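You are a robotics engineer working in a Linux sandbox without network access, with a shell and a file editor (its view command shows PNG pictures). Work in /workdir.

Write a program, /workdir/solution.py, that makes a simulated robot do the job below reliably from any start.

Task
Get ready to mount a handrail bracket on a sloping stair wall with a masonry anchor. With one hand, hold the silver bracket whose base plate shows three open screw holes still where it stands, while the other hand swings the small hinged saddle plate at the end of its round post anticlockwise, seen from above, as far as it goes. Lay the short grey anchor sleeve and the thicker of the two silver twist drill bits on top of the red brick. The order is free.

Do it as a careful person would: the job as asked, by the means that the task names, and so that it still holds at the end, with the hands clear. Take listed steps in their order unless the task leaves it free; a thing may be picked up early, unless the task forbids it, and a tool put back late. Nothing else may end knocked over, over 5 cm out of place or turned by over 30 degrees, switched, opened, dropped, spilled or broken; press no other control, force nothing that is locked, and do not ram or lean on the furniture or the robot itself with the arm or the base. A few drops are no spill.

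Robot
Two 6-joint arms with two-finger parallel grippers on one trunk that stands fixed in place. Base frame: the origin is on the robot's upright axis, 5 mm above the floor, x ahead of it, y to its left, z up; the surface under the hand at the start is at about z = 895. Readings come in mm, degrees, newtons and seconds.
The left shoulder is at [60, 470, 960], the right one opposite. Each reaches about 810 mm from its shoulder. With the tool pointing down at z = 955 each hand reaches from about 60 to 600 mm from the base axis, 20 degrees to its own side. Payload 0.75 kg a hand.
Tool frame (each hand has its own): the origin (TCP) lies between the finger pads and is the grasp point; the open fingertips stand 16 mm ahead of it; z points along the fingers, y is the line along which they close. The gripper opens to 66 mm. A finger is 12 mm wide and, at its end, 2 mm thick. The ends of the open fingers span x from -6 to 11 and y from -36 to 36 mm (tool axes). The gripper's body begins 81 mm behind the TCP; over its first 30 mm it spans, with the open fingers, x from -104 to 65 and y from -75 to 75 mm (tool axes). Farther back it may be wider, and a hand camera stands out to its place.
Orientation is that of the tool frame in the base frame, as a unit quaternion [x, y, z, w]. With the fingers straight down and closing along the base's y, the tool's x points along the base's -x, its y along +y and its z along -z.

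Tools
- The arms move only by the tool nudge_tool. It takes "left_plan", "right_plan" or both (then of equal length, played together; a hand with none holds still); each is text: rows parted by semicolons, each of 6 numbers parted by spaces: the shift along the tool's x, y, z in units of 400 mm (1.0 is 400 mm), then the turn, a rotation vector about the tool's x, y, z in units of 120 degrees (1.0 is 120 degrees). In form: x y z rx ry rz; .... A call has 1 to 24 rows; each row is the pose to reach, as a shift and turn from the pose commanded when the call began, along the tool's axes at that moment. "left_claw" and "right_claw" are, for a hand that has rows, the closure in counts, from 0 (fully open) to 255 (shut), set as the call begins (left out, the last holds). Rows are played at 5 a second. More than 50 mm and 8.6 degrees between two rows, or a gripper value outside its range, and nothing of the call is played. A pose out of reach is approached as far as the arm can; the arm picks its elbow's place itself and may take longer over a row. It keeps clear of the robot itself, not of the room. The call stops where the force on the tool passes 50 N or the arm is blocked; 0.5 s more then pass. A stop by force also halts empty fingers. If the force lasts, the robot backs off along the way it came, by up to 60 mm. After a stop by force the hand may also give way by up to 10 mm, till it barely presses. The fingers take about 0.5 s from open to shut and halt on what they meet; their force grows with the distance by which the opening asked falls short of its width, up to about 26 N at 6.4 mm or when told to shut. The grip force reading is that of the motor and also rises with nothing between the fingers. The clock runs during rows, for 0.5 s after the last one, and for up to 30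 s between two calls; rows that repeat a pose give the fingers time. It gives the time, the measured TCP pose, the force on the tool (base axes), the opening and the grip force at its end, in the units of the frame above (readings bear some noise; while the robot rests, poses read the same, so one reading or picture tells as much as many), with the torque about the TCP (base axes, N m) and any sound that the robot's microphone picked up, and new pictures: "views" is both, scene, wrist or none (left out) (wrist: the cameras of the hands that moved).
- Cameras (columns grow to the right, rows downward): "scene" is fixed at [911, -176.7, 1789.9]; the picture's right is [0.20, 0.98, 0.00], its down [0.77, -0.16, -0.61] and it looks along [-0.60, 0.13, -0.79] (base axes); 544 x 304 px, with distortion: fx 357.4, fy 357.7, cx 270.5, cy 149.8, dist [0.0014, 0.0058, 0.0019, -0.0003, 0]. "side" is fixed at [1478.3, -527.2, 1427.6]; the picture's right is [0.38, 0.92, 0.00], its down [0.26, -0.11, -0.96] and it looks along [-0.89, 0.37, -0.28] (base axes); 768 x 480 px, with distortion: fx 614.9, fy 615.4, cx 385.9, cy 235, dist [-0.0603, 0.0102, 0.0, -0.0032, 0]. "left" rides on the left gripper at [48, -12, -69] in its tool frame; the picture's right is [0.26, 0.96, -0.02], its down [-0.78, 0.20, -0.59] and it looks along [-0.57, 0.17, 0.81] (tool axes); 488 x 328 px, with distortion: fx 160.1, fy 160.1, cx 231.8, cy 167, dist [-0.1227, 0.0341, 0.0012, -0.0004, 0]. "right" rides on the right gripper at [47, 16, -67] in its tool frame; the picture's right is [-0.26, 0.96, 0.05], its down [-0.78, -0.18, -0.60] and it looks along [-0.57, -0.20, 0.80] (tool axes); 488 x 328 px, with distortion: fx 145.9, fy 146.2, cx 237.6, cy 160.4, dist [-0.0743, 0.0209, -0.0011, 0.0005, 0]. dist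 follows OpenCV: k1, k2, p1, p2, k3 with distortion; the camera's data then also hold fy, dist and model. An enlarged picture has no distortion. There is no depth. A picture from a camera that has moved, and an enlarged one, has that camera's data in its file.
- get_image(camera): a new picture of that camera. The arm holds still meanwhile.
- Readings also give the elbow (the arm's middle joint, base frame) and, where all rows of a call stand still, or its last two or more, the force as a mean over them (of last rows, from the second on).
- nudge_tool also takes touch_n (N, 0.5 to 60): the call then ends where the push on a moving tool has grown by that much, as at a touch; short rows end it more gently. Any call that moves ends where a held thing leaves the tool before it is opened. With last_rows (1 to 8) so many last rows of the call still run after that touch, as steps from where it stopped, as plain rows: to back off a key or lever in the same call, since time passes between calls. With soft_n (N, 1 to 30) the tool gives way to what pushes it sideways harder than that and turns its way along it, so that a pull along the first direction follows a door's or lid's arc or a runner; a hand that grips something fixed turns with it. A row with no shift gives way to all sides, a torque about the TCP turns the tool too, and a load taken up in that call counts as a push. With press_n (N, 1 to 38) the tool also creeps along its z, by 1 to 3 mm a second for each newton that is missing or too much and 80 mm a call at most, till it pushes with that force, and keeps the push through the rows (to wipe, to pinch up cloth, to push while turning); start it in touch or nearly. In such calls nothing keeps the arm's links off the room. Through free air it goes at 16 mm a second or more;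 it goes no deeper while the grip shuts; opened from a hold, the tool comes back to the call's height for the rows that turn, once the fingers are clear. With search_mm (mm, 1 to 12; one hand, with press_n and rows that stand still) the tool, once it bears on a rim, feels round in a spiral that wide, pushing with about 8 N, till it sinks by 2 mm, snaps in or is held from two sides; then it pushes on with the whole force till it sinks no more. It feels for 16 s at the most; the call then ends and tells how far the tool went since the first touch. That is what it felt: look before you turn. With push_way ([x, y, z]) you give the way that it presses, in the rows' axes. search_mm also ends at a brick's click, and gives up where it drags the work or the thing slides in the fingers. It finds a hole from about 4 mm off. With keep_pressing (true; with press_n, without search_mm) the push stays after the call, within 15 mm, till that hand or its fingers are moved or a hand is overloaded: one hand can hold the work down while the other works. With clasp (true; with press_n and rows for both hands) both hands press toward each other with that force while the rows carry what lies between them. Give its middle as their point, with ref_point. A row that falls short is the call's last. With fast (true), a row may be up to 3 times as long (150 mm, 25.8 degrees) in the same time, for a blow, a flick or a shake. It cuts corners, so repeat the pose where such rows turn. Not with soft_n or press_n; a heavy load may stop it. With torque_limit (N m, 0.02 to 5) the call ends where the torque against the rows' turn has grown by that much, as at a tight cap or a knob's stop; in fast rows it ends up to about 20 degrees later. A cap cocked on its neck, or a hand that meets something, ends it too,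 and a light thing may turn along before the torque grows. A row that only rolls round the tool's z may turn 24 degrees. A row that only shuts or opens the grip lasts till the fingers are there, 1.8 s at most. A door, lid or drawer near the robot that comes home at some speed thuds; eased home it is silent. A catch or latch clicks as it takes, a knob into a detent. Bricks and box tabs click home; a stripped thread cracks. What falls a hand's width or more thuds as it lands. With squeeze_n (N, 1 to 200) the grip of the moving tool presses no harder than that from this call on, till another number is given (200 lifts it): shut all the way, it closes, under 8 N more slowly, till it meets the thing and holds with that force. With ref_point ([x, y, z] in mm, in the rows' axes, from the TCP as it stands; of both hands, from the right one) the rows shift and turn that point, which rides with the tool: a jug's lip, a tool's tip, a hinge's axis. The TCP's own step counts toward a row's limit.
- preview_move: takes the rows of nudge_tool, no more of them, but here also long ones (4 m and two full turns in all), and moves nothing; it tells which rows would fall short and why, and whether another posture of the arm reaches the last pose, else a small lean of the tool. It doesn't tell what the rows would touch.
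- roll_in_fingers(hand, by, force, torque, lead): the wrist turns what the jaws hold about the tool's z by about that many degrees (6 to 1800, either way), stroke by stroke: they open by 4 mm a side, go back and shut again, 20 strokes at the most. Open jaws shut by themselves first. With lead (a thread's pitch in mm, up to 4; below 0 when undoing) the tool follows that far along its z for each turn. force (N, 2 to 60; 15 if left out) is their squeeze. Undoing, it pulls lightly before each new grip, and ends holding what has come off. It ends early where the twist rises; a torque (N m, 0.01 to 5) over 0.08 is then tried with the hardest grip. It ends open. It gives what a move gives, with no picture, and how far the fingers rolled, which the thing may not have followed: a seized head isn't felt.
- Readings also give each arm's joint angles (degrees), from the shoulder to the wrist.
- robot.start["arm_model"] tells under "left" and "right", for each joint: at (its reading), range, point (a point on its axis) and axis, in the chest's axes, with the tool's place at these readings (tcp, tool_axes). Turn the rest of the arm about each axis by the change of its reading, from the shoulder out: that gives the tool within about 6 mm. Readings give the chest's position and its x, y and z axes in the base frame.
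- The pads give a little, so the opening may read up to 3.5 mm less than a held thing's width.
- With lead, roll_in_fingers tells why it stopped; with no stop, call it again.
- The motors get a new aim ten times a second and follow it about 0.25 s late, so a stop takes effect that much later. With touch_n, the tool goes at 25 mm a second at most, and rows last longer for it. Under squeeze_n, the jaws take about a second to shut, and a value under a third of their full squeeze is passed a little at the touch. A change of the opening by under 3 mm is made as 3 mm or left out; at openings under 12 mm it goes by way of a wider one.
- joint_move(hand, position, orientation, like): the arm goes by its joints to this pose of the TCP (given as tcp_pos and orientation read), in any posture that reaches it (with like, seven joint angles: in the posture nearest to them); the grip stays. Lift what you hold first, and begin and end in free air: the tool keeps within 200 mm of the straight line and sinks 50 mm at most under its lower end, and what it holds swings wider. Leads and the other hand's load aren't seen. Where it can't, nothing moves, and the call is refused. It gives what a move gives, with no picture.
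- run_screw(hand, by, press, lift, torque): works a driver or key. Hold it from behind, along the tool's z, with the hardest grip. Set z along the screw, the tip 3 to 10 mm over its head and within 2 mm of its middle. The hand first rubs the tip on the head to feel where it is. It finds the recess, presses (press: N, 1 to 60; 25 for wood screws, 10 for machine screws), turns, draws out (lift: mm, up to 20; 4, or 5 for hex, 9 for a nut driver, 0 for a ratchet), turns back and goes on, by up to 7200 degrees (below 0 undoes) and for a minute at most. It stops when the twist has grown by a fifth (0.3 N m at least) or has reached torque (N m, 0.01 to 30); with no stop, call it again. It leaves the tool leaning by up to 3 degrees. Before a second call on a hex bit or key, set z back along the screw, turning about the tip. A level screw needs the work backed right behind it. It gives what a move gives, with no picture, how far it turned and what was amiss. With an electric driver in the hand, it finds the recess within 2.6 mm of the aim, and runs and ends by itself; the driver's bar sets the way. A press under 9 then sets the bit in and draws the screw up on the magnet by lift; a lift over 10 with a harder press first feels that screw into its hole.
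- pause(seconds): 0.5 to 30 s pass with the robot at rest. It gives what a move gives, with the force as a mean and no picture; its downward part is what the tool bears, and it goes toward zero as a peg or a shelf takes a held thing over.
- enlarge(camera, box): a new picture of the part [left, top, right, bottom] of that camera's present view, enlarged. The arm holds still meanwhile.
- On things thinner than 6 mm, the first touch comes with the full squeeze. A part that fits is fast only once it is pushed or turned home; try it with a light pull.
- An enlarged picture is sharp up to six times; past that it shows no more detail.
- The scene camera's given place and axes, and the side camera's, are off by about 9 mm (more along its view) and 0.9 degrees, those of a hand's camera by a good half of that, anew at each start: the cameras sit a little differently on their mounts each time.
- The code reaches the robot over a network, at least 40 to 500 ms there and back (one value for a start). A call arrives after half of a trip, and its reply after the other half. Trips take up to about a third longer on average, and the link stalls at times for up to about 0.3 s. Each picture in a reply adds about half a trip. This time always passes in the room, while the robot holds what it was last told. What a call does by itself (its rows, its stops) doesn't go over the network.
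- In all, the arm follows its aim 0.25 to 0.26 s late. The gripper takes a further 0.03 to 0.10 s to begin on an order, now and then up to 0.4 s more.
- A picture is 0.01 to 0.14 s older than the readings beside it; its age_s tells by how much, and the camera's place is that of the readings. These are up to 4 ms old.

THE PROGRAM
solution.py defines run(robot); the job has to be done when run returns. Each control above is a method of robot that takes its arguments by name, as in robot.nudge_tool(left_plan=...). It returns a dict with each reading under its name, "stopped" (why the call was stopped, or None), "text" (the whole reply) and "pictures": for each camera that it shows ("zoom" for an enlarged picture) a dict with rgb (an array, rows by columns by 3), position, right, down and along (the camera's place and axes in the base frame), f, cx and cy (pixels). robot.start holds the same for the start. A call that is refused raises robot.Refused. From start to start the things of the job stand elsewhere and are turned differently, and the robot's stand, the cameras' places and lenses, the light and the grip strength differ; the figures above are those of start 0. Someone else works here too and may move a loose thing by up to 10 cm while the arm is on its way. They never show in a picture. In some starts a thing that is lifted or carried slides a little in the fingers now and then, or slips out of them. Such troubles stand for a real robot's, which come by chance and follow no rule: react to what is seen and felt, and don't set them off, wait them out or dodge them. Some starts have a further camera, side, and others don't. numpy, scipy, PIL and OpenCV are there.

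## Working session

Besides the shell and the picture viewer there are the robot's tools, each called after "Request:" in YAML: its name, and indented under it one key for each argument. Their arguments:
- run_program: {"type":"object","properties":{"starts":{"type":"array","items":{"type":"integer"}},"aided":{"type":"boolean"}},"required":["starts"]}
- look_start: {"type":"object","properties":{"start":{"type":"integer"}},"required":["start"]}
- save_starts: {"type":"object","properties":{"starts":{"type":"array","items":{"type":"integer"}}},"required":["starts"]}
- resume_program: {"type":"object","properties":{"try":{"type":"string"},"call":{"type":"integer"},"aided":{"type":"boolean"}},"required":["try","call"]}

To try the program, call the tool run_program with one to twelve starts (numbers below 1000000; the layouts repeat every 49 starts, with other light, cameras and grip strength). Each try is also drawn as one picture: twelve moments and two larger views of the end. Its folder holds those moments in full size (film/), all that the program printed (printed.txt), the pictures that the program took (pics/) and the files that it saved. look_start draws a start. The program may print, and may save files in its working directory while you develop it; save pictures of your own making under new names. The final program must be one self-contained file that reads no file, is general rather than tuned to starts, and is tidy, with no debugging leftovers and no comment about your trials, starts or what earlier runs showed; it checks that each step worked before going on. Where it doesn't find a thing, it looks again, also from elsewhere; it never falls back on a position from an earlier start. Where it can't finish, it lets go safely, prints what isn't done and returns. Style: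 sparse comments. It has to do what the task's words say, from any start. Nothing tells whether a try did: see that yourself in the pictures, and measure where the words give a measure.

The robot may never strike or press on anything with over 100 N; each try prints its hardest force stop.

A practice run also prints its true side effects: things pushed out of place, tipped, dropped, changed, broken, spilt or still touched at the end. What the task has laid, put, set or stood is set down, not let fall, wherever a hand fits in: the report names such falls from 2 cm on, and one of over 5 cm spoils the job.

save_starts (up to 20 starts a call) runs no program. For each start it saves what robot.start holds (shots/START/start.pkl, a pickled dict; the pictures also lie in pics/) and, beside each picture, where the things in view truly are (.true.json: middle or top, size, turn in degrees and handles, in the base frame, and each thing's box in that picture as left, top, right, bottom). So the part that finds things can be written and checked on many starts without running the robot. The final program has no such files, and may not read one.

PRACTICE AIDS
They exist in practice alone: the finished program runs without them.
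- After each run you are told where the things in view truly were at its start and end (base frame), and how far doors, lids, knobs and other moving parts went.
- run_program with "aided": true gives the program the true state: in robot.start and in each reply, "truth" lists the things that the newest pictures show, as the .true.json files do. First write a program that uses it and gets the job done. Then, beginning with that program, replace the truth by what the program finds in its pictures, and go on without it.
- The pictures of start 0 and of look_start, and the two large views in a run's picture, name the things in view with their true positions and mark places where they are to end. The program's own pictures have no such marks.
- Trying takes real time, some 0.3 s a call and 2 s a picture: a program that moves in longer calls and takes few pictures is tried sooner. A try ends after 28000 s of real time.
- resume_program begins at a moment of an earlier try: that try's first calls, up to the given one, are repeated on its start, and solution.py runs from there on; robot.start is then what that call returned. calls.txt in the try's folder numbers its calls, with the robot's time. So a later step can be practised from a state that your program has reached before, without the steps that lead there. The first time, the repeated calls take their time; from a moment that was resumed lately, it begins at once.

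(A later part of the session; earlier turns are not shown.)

View /workdir/runs/056_start409/film.png

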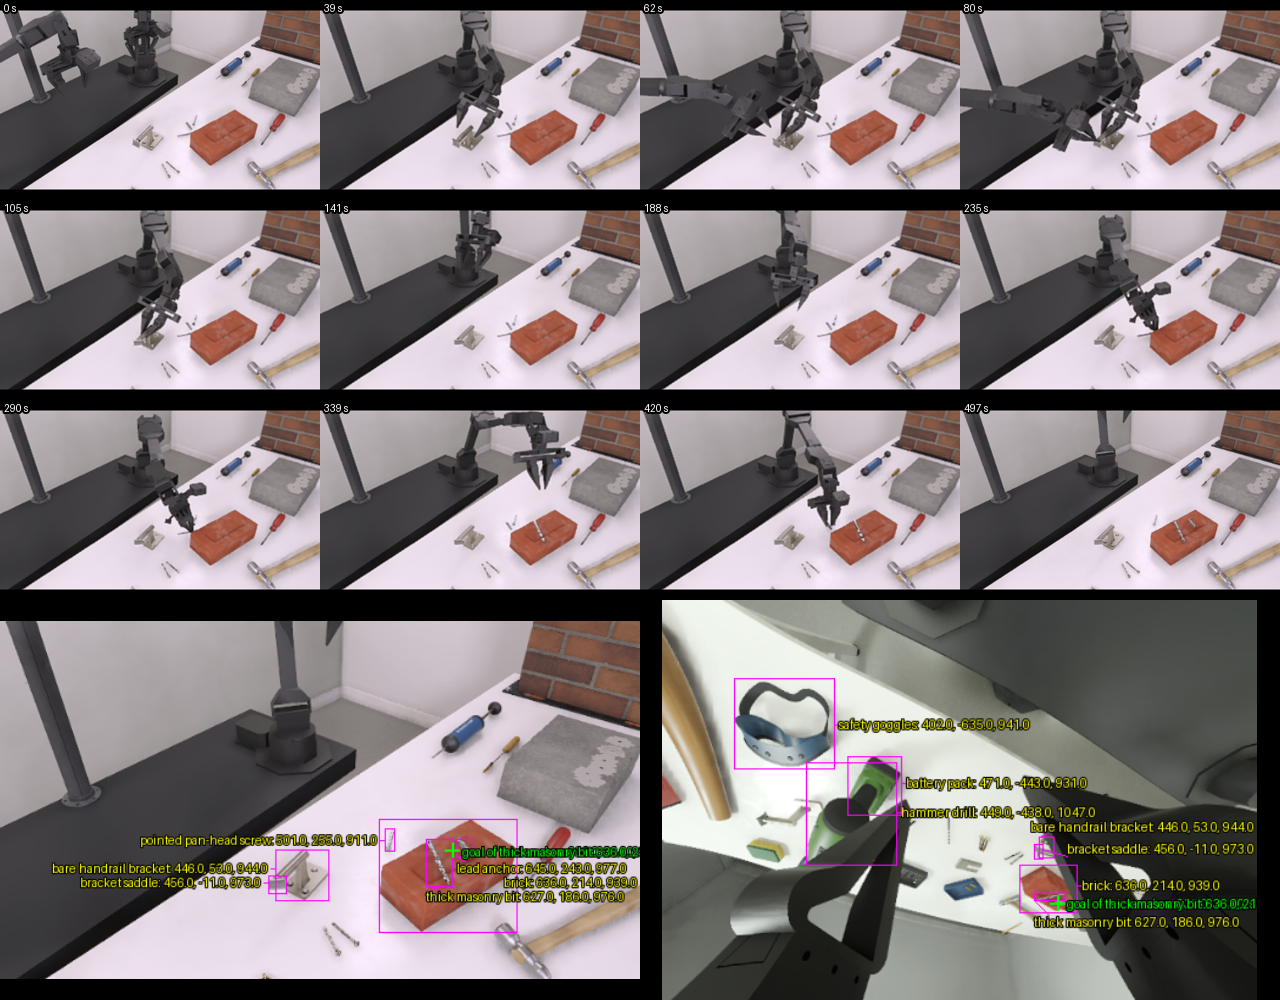

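```bash
cd /workdir && for s in 402 403 404 405 406 407 408 409 410 411; do echo "== $s"; cat runs/056_start$s/printed.txt; done; ls runs/056_start409 runs/056_start409/film; ls runs/056_start409/pics | grep png | tr '\n' ' '; sed -n 560,1100p solution.py
```

```text
== 402
== 403
== 404
== 405
== 406
== 407
== 408
== 409
thick drill bit: the left hand does not see the thick drill bit where it was
thick drill bit: the left hand does not see the thick drill bit where it was
== 410
== 411
runs/056_start409:
calls.txt
film
film.png
pics
printed.txt
solution.py

runs/056_start409/film:
00_0s.png
01_39s.png
02_62s.png
03_80s.png
04_105s.png
05_141s.png
06_188s.png
07_235s.png
08_290s.png
09_339s.png
10_420s.png
11_497s.png
000_left.png 000_right.png 000_scene.png 000_side.png 001_zoom.png 002_zoom.png 006_zoom.png 007_zoom.png 008_zoom.png 009_zoom.png 010_zoom.png 015_zoom.png 018_zoom.png 023_zoom.png 029_zoom.png 036_zoom.png 039_zoom.png 043_zoom.png 048_zoom.png 068_zoom.png 075_zoom.png 086_zoom.png 087_zoom.png 088_zoom.png 089_zoom.png 090_zoom.png 092_zoom.png 093_zoom.png 094_zoom.png 099_zoom.png 100_zoom.png 101_zoom.png 102_zoom.png 112_zoom.png 113_zoom.png 114_zoom.png 115_zoom.png 116_zoom.png 117_zoom.png 118_zoom.png 123_zoom.png 124_zoom.png 125_zoom.png 126_zoom.png 136_zoom.png 138_zoom.png 139_zoom.png 140_zoom.png 141_zoom.png 142_zoom.png 143_zoom.png 144_zoom.png 146_zoom.png 147_zoom.png 150_zoom.png 151_zoom.png 155_zoom.png 157_zoom.png 183_zoom.png 221_zoom.png 222_zoom.png 255_zoom.png 256_zoom.png 257_zoom.png 258_zoom.png 259_zoom.png 260_zoom.png 261_zoom.png 262_zoom.png 263_zoom.png 264_zoom.png 268_zoom.png 272_zoom.png 274_zoom.png 303_zoom.png 339_zoom.png 340_zoom.png 372_zoom.png 373_zoom.png 374_zoom.png 375_zoom.png 376_zoom.png 377_zoom.png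 379_zoom.png 380_zoom.png 381_zoom.png 382_zoom.png         return (sample(view.grey, view.project(middles[:, None]))[:, 0] > 100) | ~view.shows(middles)

    def rough_scores(self, view, sighting, shifts):
        points = sighting.pose(self.outline(sighting.pose.local(view.eye), 0)[0][::2])
        inner = points + 0.15 * (points.mean(0) - points)
        filled = sample(view.grey, view.project(inner + shifts[:, None])).mean(1) / 200
        return super().rough_scores(view, sighting, shifts) + 0.5 * filled

    def likeness(self, view, sighting):
        top = sighting.pose(list(product(np.linspace(-95, 95, 12), np.linspace(-40, 40, 6), [self.height])))
        top = top[view.shows(top)]
        if len(top) < 10:
            return 0.0
        return min(1, sample(view.grey, view.project(top)[None]).mean() / 170)

    def find(self, view, *args):
        return super().find(view.repainted(200 * redness(view.rgb)), *args)

    def adjusted(self, view, guess):
        """A close view shows few of its edges, so it may only shift a good guess a little."""
        view = view.repainted(200 * redness(view.rgb))
        starts = [replace(guess, pose=guess.pose @ Pose([0, y, z])) for y in (0, -14, 14) for z in (0, -10, 10)]
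        fits = [self.refine(view, start, guess, np.array([6, 12, 6, 2, 2, 5, 1])) for start in starts]
        middle = guess.pose(self.middle)
        return best([replace(fit, score=fit.score - (size(fit.pose(self.middle) - middle) / 55) ** 2) for fit in fits])


class Chart:
    """A view redrawn to scale on a level plane, with the patches of fine streaks that bare metal shows."""
    pitch = 0.4

    def __init__(self, view, centre, radius):
        self.eye, self.corner = view.eye, centre - [radius, radius, 0]
        ticks = self.pitch * np.arange(5 * int(2 * radius / self.pitch / 5))
        grid = self.corner + np.dstack(np.meshgrid(ticks, ticks, 0))
        pixels = view.project(grid)
        shown = view.shows(grid[2::5, 2::5]).repeat(5, 0).repeat(5, 1)
        self.shown = morphed(shown.astype(np.uint8), cv2.MORPH_ERODE, 7)
        self.rgb = sample(view.rgb, pixels)
        self.grey = np.log(sample(view.grey, pixels) + 30)
        # Narrow streaks of red are only mirrored.
        self.red = morphed(redness(self.rgb), cv2.MORPH_OPEN, 17)
        self.gleams = morphed(self.grey, cv2.MORPH_TOPHAT, 9)
        self.amid_red = morphed((self.red > 0.5).astype(np.uint8), cv2.MORPH_BLACKHAT, 47).astype(np.float32)
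        contrasts = (morphed(self.grey, cv2.MORPH_CLOSE, n) - morphed(self.grey, cv2.MORPH_OPEN, n) for n in (9, 15))
        self.streaks = [np.maximum(contrast * (1 - self.red), 0.3 * self.amid_red) * self.shown for contrast in contrasts]

    def at(self, image, points):
        return sample(image, (points - self.corner)[..., :2] / self.pitch)

    def patches(self, least, most):
        for streaks, level in product(self.streaks, np.geomspace(0.025, 0.25, 7)):
            mask = morphed(morphed((streaks > level).astype(np.uint8), cv2.MORPH_CLOSE, 5), cv2.MORPH_OPEN, 7)
            _, labels, stats, _ = cv2.connectedComponentsWithStats(mask)
            for label, (x, y, width, height, count) in enumerate(stats):
                if label and least < count * self.pitch ** 2 < most:
                    rows, columns = np.nonzero(labels[y:y + height, x:x + width] == label)
                    yield self.corner + self.pitch * np.column_stack([columns + x, rows + y, 0 * rows])

    def strips(self, length, width):
        """The straight strips that make up the patches; things that touch share a patch."""
        normals = arc(0 * X, X, Y, np.arange(0, 180, 3))[0]
        for patch in self.patches(0.4 * length * width, 2 * length * width + 1500):
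            rest = np.ones(len(patch), bool)
            while rest.sum() * self.pitch ** 2 > 0.35 * length * width:
                offsets = (patch - patch.mean(0)) @ normals.T
                offsets -= offsets.min() - 10
                counts = [np.bincount(row.astype(int), minlength=int(offsets.max()) + 10) for row in offsets[rest][::3].T]
                votes = cv2.GaussianBlur(np.float32(counts), (21, 1), width / 3)
                angle, offset = np.unravel_index(votes.argmax(), votes.shape)
                inside = np.abs(offsets[:, angle] - offset - 0.5) < width / 2 + 1.5
                rest &= ~inside
                yield patch[inside]


class Rod:
    """A round thing of grey metal that lies along x. Its origin is on the surface under its middle."""
    bulky = False
    detail = 2.8
    least_score = 0.25

    def __init__(self, name, length, width, taper):
        self.name, self.length, self.width, self.taper = name, length, width, taper
        self.middle, self.radius = Z * width / 2, length / 2
        self.core, self.flanks = np.linspace(-0.3, 0.3, 9) * width, np.array([-1, 1]) * (width / 2 + 5)
        self.solids = [box((-length / 2, length / 2), (-width / 2, width / 2), (0, width))]

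    def measured(self, chart, strip, height):
        """A strip as a sighting of this rod, scored by its length, its width and its look."""
        def probe(image, xs, ys):
            return chart.at(image, frame(np.dstack(np.meshgrid(xs, ys * slant, 0))))

        frame = Pose(strip.mean(0), about_z(heading(np.linalg.eigh(np.cov(strip[:, :2].T))[1][:, 1])))
        eye, along = frame.local(chart.eye), frame.local(strip)[:, 0]
        slant = np.hypot(1, eye[1] / eye[2])
        ends = np.array([along.min(), along.max()])
        beyond = ends[:, None] + np.outer([-1, 1], [2.5, 4, 5.5])
        ends += [1, -1] * (0.5 + 0.4 * (self.width - self.taper) * np.abs(eye[0] - ends) / eye[2])
        excess = np.ptp(ends) / self.length - 1
        if abs(excess) > 0.55:
            return Sighting(frame)

        xs, ys = np.arange(ends[0] + 2, ends[1] - 2, chart.pitch), np.arange(-10, 10, chart.pitch)
        on_red = probe(chart.red, xs, self.flanks).mean() > 0.55
        band = self.band(chart, probe, xs, ys, on_red) + 1e-6
        frame = frame.moved(frame.axes[:, 1] * np.average(ys, weights=band) * slant)

        free = np.array([probe(chart.shown, stretch, self.core).all() for stretch in beyond])
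        if free.all() or excess > 0:
            doubt = np.hypot(height / eye[2], 0.02 + 0.8 / self.length) * (1 + on_red)
            middle, length_fit = ends.mean(), np.exp(-(excess / doubt) ** 2 / 10)
        else:
            middle = (ends + [self.radius, -self.radius])[free.argmax()]
            length_fit = 0.5 * free.any() * ramp(excess, -0.6, -0.2)
        width_fit = ramp(abs(band.sum() * chart.pitch - self.width - 0.4 + 1.2 * on_red) - self.taper, 2.8, 1.6)
        strength = np.median(probe(chart.streaks[1], xs, self.core)) + 1e-6
        runs_on = max(probe(chart.streaks[1], stretch, self.core).mean(0).min() for stretch in beyond) / strength
        look = 1 if on_red else self.look(chart, probe, xs, strength, size(eye))
        score = length_fit * width_fit * ramp(runs_on, 0.4, 0.15) * look
        return Sighting(Pose(frame(middle * X) - self.middle, frame.axes), score=score, on_red=on_red)

    @staticmethod
    def band(chart, probe, xs, ys, on_red):
        """Where the metal is across a strip; unlike its shadow, it varies lengthwise."""
        if on_red:
            return ramp(probe(chart.amid_red, xs, ys).mean(1), 0.3, 0.5)
        changes = np.abs(np.gradient(probe(chart.grey, xs, ys), axis=1)) * probe(chart.shown, xs, ys)
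        changes = np.minimum(changes, np.percentile(changes, 95)).mean(1)
        return ramp((changes - changes.min()) / (np.ptp(changes) + 1e-6), 0.3, 0.55)

    def look(self, chart, probe, xs, strength, distance):
        """How much a strip looks like grey, gleaming metal on the plain, light bench: 0 to 1."""
        rim = np.linspace(xs[0] - 9, xs[-1] + 9, 30)
        clear = (probe(chart.shown, rim, self.flanks) > 0) & (probe(chart.red, rim, self.flanks) < 0.2)
        if clear.mean() < 0.3:
            return 0.0
        clutter = np.percentile(probe(chart.streaks[0], rim, self.flanks)[clear], 70) / strength
        dark, light = np.percentile(probe(chart.grey, rim, self.flanks)[clear], [22, 85])
        crosswise, lengthwise = np.abs(np.gradient(probe(chart.grey, xs, np.arange(-7, 8) * chart.pitch))).mean((1, 2))
        grain = crosswise / (lengthwise + 1e-6)
        colour = probe(chart.rgb, xs, self.core).mean((0, 1)) + 1
        by_brick = ramp(probe(chart.red, 2 * rim, 3 * self.flanks).mean(), 0.1, 0.3)
        gleam = np.percentile(probe(chart.gleams, xs, self.core).max(0), 60)
        # It mirrors a brick beside it and, from close by, the dark hand.
        tint = np.ptp(colour) / colour.mean() - 0.15 * by_brick
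        shade = probe(chart.grey, xs, self.core).mean() - light + 0.15 * (by_brick + ramp(distance, 330, 130))
        uneven = light - dark - self.length / 400
        return np.prod([ramp(grain, 1.5, 2.6), ramp(grain, 13, 8.5), ramp(strength, 0.05, 0.1), ramp(gleam, 0.02, 0.045),
                        ramp(tint, 0.34, 0.22), ramp(shade, -0.74, -0.5),
                        ramp(clutter, 0.25, 0.12), ramp(uneven, 0.32, 0.12), ramp(np.exp(light) - 30, 115, 155)])

    def find(self, view, guess, reach, swing, height):
        chart = Chart(view, guess.pose(self.middle), reach + self.radius + 25)
        found = [self.measured(chart, strip, max(height, 9)) for strip in chart.strips(self.length, self.width)]
        found = [one for one in found if one.score > 0 and one.on_red == guess.on_red]
        yaws = [(heading(one.pose.axes[:, 0] @ guess.pose.axes) + 90) % 180 - 90 for one in found]
        found = [one for one, yaw in zip(found, yaws) if abs(yaw) < swing + 8]
        if not found:
            return replace(guess, score=0.0)
        lead = max(found, key=lambda one: one.score / 2 ** sum(size(one.pose.place - decoy) < 25 for decoy in guess.decoys))
        alike = [one for one in found if one.score > 0.8 * lead.score and size(one.pose.place - lead.pose.place) < 12]
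        way = sum(one.pose.axes[:, 0] * np.sign(one.pose.axes[:, 0] @ lead.pose.axes[:, 0]) for one in alike)
        way = way if way @ guess.pose.axes[:, 0] >= 0 else -way
        pose = Pose(np.median([one.pose.place for one in alike], axis=0), about_z(heading(way)))
        return replace(lead, pose=pose, roomiest=self.roomiest(chart, pose))

    def roomiest(self, chart, pose):
        """The offset from the middle at which the least other metal lies in the fingers' way."""
        def clutter(offset):
            return (chart.at(chart.streaks[0], pose(beside + offset)) > 0.12).mean() + size(offset) / 2000

        beside = np.dstack(np.meshgrid(np.arange(-14, 15), np.outer([-1, 1], self.width / 2 + np.arange(6, 17)), 0))
        return min(product(range(-6, 7, 2), (-1, 0, 1), [0]), key=clutter)

    def confirms(self, view, sighting):
        return sighting.score > (0.2 if sighting.on_red else 0.55)


FINGERTIPS, BRACKET, BRICK = Fingertips(), Bracket(), Brick()
SLEEVE, BIT = Rod('anchor sleeve', 38, 9.8, 2), Rod('thick drill bit', 102, 8, 0)

# The robot

class Linkage:
    """Waist, shoulder, elbow and a spherical wrist, for either arm in the right arm's signs."""
    used = [0, 1, 3, 4, 5, 6]
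    straightest = 34
    flip = 80

    def __init__(self, start, side):
        model = start['arm_model'][side]
        mirror = np.sign(model['axis'][0][2])
        self.signs = np.array([mirror, 1, 1, mirror, 1, mirror])
        self.low, self.high = np.sort(np.array(model['range'])[self.used] * self.signs[:, None], axis=1).T
        self.low[2] = self.straightest
        at = np.array(model['at'])[self.used] * self.signs
        shoulder, elbow, wrist = (np.array(model['point'][i]) for i in (1, 3, 5))
        self.shoulder = shoulder + start['chest position']
        self.upper, self.fore, self.hand = size(elbow - shoulder), size(wrist - elbow), size(model['tcp'] - wrist)
        self.crank = heading((about_z(-at[0]) @ (elbow - shoulder))[[2, 0]]) - at[1]

    def forward(self, q):
        waist = about_z(q[0])
        fore = waist @ about_y(q[1] + q[2])
        axes = fore @ about_z(q[3]) @ about_y(q[4]) @ about_z(q[5])
        elbow = self.shoulder + self.upper * (waist @ about_y(q[1] + self.crank))[:, 2]
        return Pose(elbow + self.fore * fore[:, 2] + self.hand * axes[:, 2], axes)

    def inverse(self, pose):
        wrist = pose(-self.hand * Z) - self.shoulder
        cosine = (wrist @ wrist - self.upper ** 2 - self.fore ** 2) / (2 * self.upper * self.fore)
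        if abs(cosine) >= 1:
            return None
        bend = np.arccos(cosine)
        upper = heading([wrist[2], size(wrist[:2])]) - heading([self.upper + self.fore * cosine, self.fore * np.sin(bend)])
        q = [heading(wrist), upper - self.crank, np.degrees(bend) + self.crank]
        m = (about_z(q[0]) @ about_y(q[1] + q[2])).T @ pose.axes
        q = np.array(q + [heading(m[:2, 2]), heading([m[2, 2], size(m[:2, 2])]), heading([-m[2, 0], m[2, 1]])])
        return q if ((q >= self.low) & (q <= self.high)).all() else None

    def eased(self, pose):
        """The pose, leant about the fingertips towards the shoulder if that brings it within reach."""
        axis = unit(np.cross(self.shoulder - pose(TIP), pose.axes[:, 2]))
        for angle in range(22):
            leant = Pose.putting(TIP, pose(TIP), turn(angle * axis) @ pose.axes)
            q = self.inverse(leant)
            if q is not None and q[2] > self.straightest + 3:
                return leant
        return pose

    def strain(self, *poses):
        """A cost that grows towards the joints' ends and the straight wrist; infinite out of reach or if the wrist flips."""
        joints = []
        for pose in poses:
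            q = self.inverse(pose)
            if q is None or joints and np.abs(q - joints[-1]).max() > self.flip:
                return np.inf
            joints.append(q)
        q = np.array(joints)
        room = np.c_[np.minimum(q - self.low, self.high - q) - [5, 5, 5, 5, 5, 18], q[:, 4] - 15, (115 - np.abs(q[:, 3])) / 2]
        return np.inf if room.min() < 0 else float((np.maximum(1 - room / 18, 0) ** 2).sum(1).max())

    def jacobian(self, q, point):
        here = self.forward(q)
        steps = [self.forward(q + d) for d in 0.01 * np.eye(6)]
        return np.column_stack([np.r_[s(point) - here(point), turn_of(s.axes @ here.axes.T)] for s in steps]) / 0.01


@dataclass
class Load:
    """The openings between which a thing is held, and the one that lets it go."""
    thinnest: float
    thickest: float
    loose: float


class Arm:
    # How far a joint's aim must swing over before the joint follows a reversal.
    play = np.array([0.22, 1.85, 0.55, 0.2, 0.3, 0.15])
    # More than the jaws can give; naming a limit makes them go slowly.
    full_squeeze = 60

    def __init__(self, cell, side):
        self.cell, self.side = cell, side
        self.linkage = Linkage(cell.robot.start, side)
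        picture = cell.robot.start['pictures'][side]
        self.camera = View(picture)
        self.mount = self.pose.inverse() @ Pose(self.camera.eye, self.camera.axes)
        self.lens_error, self.lens_score, self.load = np.zeros(3), FINGERTIPS.least_score, None
        self.reset_aim()

    def reading(self, name):
        return self.cell.readings[f'{self.side}_{name}']

    @property
    def pose(self):
        return Pose(self.reading('tcp_pos'), Rotation.from_quat(self.reading('orientation')).as_matrix())

    @property
    def joints(self):
        return np.array(self.reading('joint angles'))[self.linkage.used] * self.linkage.signs

    @property
    def opening(self):
        return self.reading('gripper_width')

    def reset_aim(self):
        self.aim, self.way = self.joints, np.zeros(6)

    def rows(self, aims):
        origin = self.linkage.forward(self.aim).inverse()
        steps = [origin @ self.linkage.forward(q) for q in aims]
        return ';'.join(' '.join(f'{v:.6f}' for v in np.r_[s.place / 400, turn_of(s.axes) / 120]) for s in steps)

    def send(self, aims, **options):
        for first in range(0, len(aims), 24):
            part = aims[first:first + 24]
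            reply = self.cell.robot.nudge_tool(**{f'{self.side}_plan': self.rows(part)}, **options)
            self.arrived(reply, part[-1])

    def arrived(self, reply, aim):
        self.cell.readings.update(reply)
        self.aim = aim
        if reply['stopped'] or 'out of reach' in reply['text']:
            self.reset_aim()
            raise Trouble(f"a move fell short: {reply['stopped'] or 'out of reach'}")

    def turn_joints(self, changes):
        """Play a row for each change of the joints, taking up their play where they reverse."""
        aims = [self.aim]
        for change in changes:
            way = np.where(np.abs(change) > 0.05, np.sign(change), self.way)
            aims.append(aims[-1] + change + self.play * (way - self.way) / 2)
            self.way = way
        self.send(aims[1:])

    def path(self, start, goal, pace):
        """Joint angles along the fingertips' straight way between two poses, or None."""
        first, last = self.linkage.inverse(start), self.linkage.inverse(self.linkage.eased(goal))
        if last is None:
            return None
        first = self.joints if first is None else first
        rows = int(max(size(goal(TIP) - start(TIP)) / pace, size((last - first)[3:]) / 5.5)) + 1
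        path = [first]
        for share in np.arange(1, rows + 1) / rows:
            axes = self.linkage.forward(first + share * (last - first)).axes
            q = self.linkage.inverse(Pose.putting(TIP, start(TIP) + share * (goal(TIP) - start(TIP)), axes))
            if q is None or np.abs(q - path[-1]).max() > 25:
                return None
            path.append(q)

    def go(self, goal, pace=25.0, aloft=False):
        path = self.path(self.pose, goal, pace)
        if path is None or not aloft and np.ptp(path, axis=0).max() > self.linkage.flip:
            raise Trouble(f'the {self.side} arm has no way to its goal')
        self.turn_joints(np.vstack([np.diff(path, axis=0), np.zeros(6)]))

    def swing_to(self, goal):
        """Go by the joints, which also works from a stretched or odd posture."""
        joints = self.linkage.inverse(goal)
        like = np.insert(joints * self.linkage.signs, 2, 0)
        reply = self.cell.robot.joint_move(hand=self.side, position=goal.place.tolist(), like=like.tolist(),
                                           orientation=Rotation.from_matrix(goal.axes).as_quat().tolist())
        self.way = np.zeros(6)
        self.arrived(reply, joints)

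    def edge(self, shift, axes, point=TIP):
        """One small step of a point of the hand; the other joints spare the stiff shoulder a reversal."""
        jacobian = self.linkage.jacobian(self.joints, point)
        twist = turn_of(axes @ self.pose.axes.T)
        weights = np.array([1, 1, 1, 0.6, 0.6, 0.6])
        wanted = np.r_[shift, twist * min(1, 3 / max(size(twist), 1e-6))] * weights
        for free in (np.ones(6), np.array([1, 0, 1, 1, 1, 1])):
            j = jacobian * weights[:, None] * free
            change = np.linalg.solve(j.T @ j + 0.03 * np.eye(6), j.T @ wanted)
            if change[1] * self.way[1] >= 0 or abs(change[1]) > 1.2:
                break
        self.turn_joints([change / max(np.abs(change).max() / 5, 1)])

    def bear_down(self):
        """Make the joints' friction resist any lifting."""
        self.turn_joints([np.array([0, 0.25, 0.1, 0, 0, 0])])

    def lift(self, height):
        """Rise by the shoulder alone; it starts late, and the other joints would drag the fingertips meanwhile."""
        top = self.pose(TIP)[2] + height
        for _ in range(16):
            if self.pose(TIP)[2] < top:
                self.turn_joints([np.array([0, -0.5, 0, 0, 0, 0])])

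    def near(self, goal, point, tolerance):
        twist = size(turn_of(goal.axes @ self.pose.axes.T))
        return size(goal(point) - self.pose(point)) < tolerance and twist < 2 + tolerance / 4

    def settle(self, goal, point=TIP, tolerance=1.2):
        goal = self.linkage.eased(goal)
        for _ in range(5):
            if self.near(goal, point, tolerance):
                return
            if self.near(goal, point, 11):
                self.edge(0.85 * (goal(point) - self.pose(point)), goal.axes, point)
            else:
                self.go(goal, 12)

    def grip(self, opening, rows=2, **options):
        claw = int(round(255 * (1 - opening / FULL_OPENING)))
        self.send([self.aim] * rows, **{f'{self.side}_claw': claw}, **options)

    def clasp(self, load):
        self.load = load
        self.grip(0, squeeze_n=self.full_squeeze)
        self.check_hold()

    @property
    def holds(self):
        return self.load is not None and self.load.thinnest < self.opening < self.load.thickest

    def check_hold(self):
        if not self.holds:
            raise Trouble(f'the {self.side} hand has no proper hold, at {self.opening:.0f} mm')

    def release(self):
        if self.load:
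            load, self.load = self.load, None
            self.grip(load.loose)

    def touch_down(self, goal):
        """Lower the fingertips over their goal until they lag by more than friction has made them, and ease off."""
        goal = self.linkage.eased(goal)
        aims, lag, sunk = [], 0.0, 0.0
        while (height := (self.pose(TIP) - goal(TIP))[2]) > -40:
            if lag > (6.3 if height < 18 else 16):
                return self.send([aims[-3]])
            aims.append(self.aim)
            over = goal if sunk > 1 else self.pose
            self.edge((over(TIP) - self.pose(TIP)) * [0.6, 0.6, 0] - 2.5 * Z, over.axes)
            sunk = height - (self.pose(TIP) - goal(TIP))[2]
            lag = max((min(lag, 0) if sunk > 1 else lag) + 2.5 - max(sunk, 0), -6)
        raise Trouble('the hand met no surface')

    def set_down(self, goal, dip=0.0):
        """A light grip lets a rod that dips turn level as it lands; opening in two steps keeps it from rolling."""
        self.settle(goal.moved((30 + dip / 2) * Z), tolerance=5)
        self.grip(0, 1, squeeze_n=6)
        self.touch_down(goal)
        self.grip(self.opening + 3.2, squeeze_n=self.full_squeeze)
        self.release()

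    def view(self, points, detail, blockers=()):
        whole, lens = copy(self.camera), self.pose @ self.mount
        shift = self.pose.axes @ self.lens_error
        whole.eye, whole.axes = lens.place + shift, lens.axes
        picture = self.cell.enlarged(self.side, whole, points, detail)
        return picture and View(picture, shift, [(self.pose, fingers(round(self.opening)), 1), *blockers], self.camera.cast)

    def calibrate(self):
        """Find the camera's true place on the hand from the open fingertips; tells whether they showed clearly."""
        tips = self.pose(FINGERTIPS.outline(None, 0)[0])
        view = self.view(np.vstack([around(tip, 14, 14) for tip in tips]), 0)
        view.blockers = []
        seen = FINGERTIPS.locate(view, self.pose)
        if seen.score > self.lens_score:
            self.lens_error, self.lens_score = self.lens_error - self.pose.local(seen.pose.place), seen.score
        return seen.score > 0.75


class Cell:
    """The robot with its latest readings and its cameras."""

    def __init__(self, robot):
        self.robot = robot
        self.readings = dict(robot.start)
        self.arms = [Arm(self, side) for side in ('left', 'right')]
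        self.scene = View(robot.start['pictures']['scene'])
        self.scene_error = np.zeros(3)

    def other(self, arm):
        return self.arms[arm is self.arms[0]]

    def enlarged(self, name, whole, points, detail):
        """A picture of these points with about detail pixels a mm, joined from tiles; None if they are out of view."""
        pixels = whole.project(points)
        low, high = np.maximum(pixels.min(0), 0), np.minimum(pixels.max(0), whole.shape)
        if (high - low).min() < 8:
            return None
        zoom = min(detail / whole.scale(points.mean(0)), 6)
        counts = np.ceil((high - low) * zoom / whole.shape - 0.15).clip(1).astype(int)
        step = (high - low) / counts
        tiles = []
        for index in np.array(list(np.ndindex(*counts))):
            box = np.r_[low + step * index - 3, low + step * (index + 1) + 3].clip(0, np.tile(whole.shape, 2))
            tiles.append(self.robot.enlarge(camera=name, box=[int(v) for v in box])['pictures']['zoom'])
        return stitched(tiles)

    def view(self, points, detail, blockers=()):
        picture = self.enlarged('scene', self.scene, points - self.scene_error, detail)
        hands = [(arm.pose, hand_solids(arm.opening), 5) for arm in self.arms]
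        return picture and View(picture, self.scene_error, [*hands, *blockers], self.scene.cast)


def stitched(tiles):
    """One picture from overlapping tiles, blended since each has an exposure of its own."""
    if len(tiles) == 1:
        return tiles[0]
    focal = tiles[0]['f']
    frames = [(np.array([[0, 0], t['rgb'].shape[1::-1]]) - [t['cx'], t['cy']]) * focal / t['f'] for t in tiles]
    low, high = np.vstack(frames).min(0), np.vstack(frames).max(0)
    total = 30 * np.append(np.median([tile['rgb'][::9, ::9] for tile in tiles], axis=(0, 1, 2)), 1).astype(np.float32)
    for tile, frame in zip(tiles, frames):
        rows, columns = (np.minimum(np.arange(n), np.arange(n)[::-1]) for n in tile['rgb'].shape[:2])
        weight = np.minimum.outer(rows, columns)[..., None].astype(np.float32) ** 2
        place = np.column_stack([np.eye(2) * focal / tile['f'], frame[0] - low])
        total = total + cv2.warpAffine(np.dstack([tile['rgb'] * weight, weight]), place, (high - low).astype(int))
    return dict(tiles[0], rgb=total[..., :3] / total[..., 3:], cx=-low[0], cy=-low[1])


def around(centre, radius, height=0.0):
    """Points on a level ring, and on its copies above and below."""
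    ring = arc(centre, radius * X, radius * Y, np.arange(0, 360, 30))[0]
    return np.vstack([ring - height * Z, ring + height * Z])


# Plans: hand poses in the frame of the thing that they work on

PADS = np.array([3.0, 0, 10.5])
RIM_OPENING = 28
POST_LOAD, RIM_LOAD = Load(7, 19, FULL_OPENING), Load(0.6, 8, 20)
OVERTURN = 9.0
HANDY_LEAN = -30


def attitude(course, lean, tilt=0.0):
    """Fingers down and camera ahead, leant forward, tilted sideways and set on a course."""
    return about_z(course) @ turn(tilt * X) @ about_y(-lean) @ DOWN


def backed(pose, distance, rise=0.0):
    return pose.moved(rise * Z - distance * pose.axes[:, 2])


def crowding(gap, least, ample):
    return np.inf if gap < least else 2 * max(0.0, (ample - gap) / (ample - least)) ** 2


def lowest(pose):
    return pose(skin_of(HAND_BODY))[:, 2].min()


def cheapest(options, further):
    """The (cost, choice) option that is cheapest with its further cost added, which is slow to reckon."""
    lead = np.inf, None
    for cost, choice in sorted(options, key=lambda option: option[0]):
        if cost >= lead[0]:
            break
        lead = min(lead, (cost + further(choice), choice), key=lambda option: option[0])
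    return lead


def holds(arm, bracket, hindrance):
    """Grips on the post, far enough ahead of the upright that no fingertip pries at it."""
```

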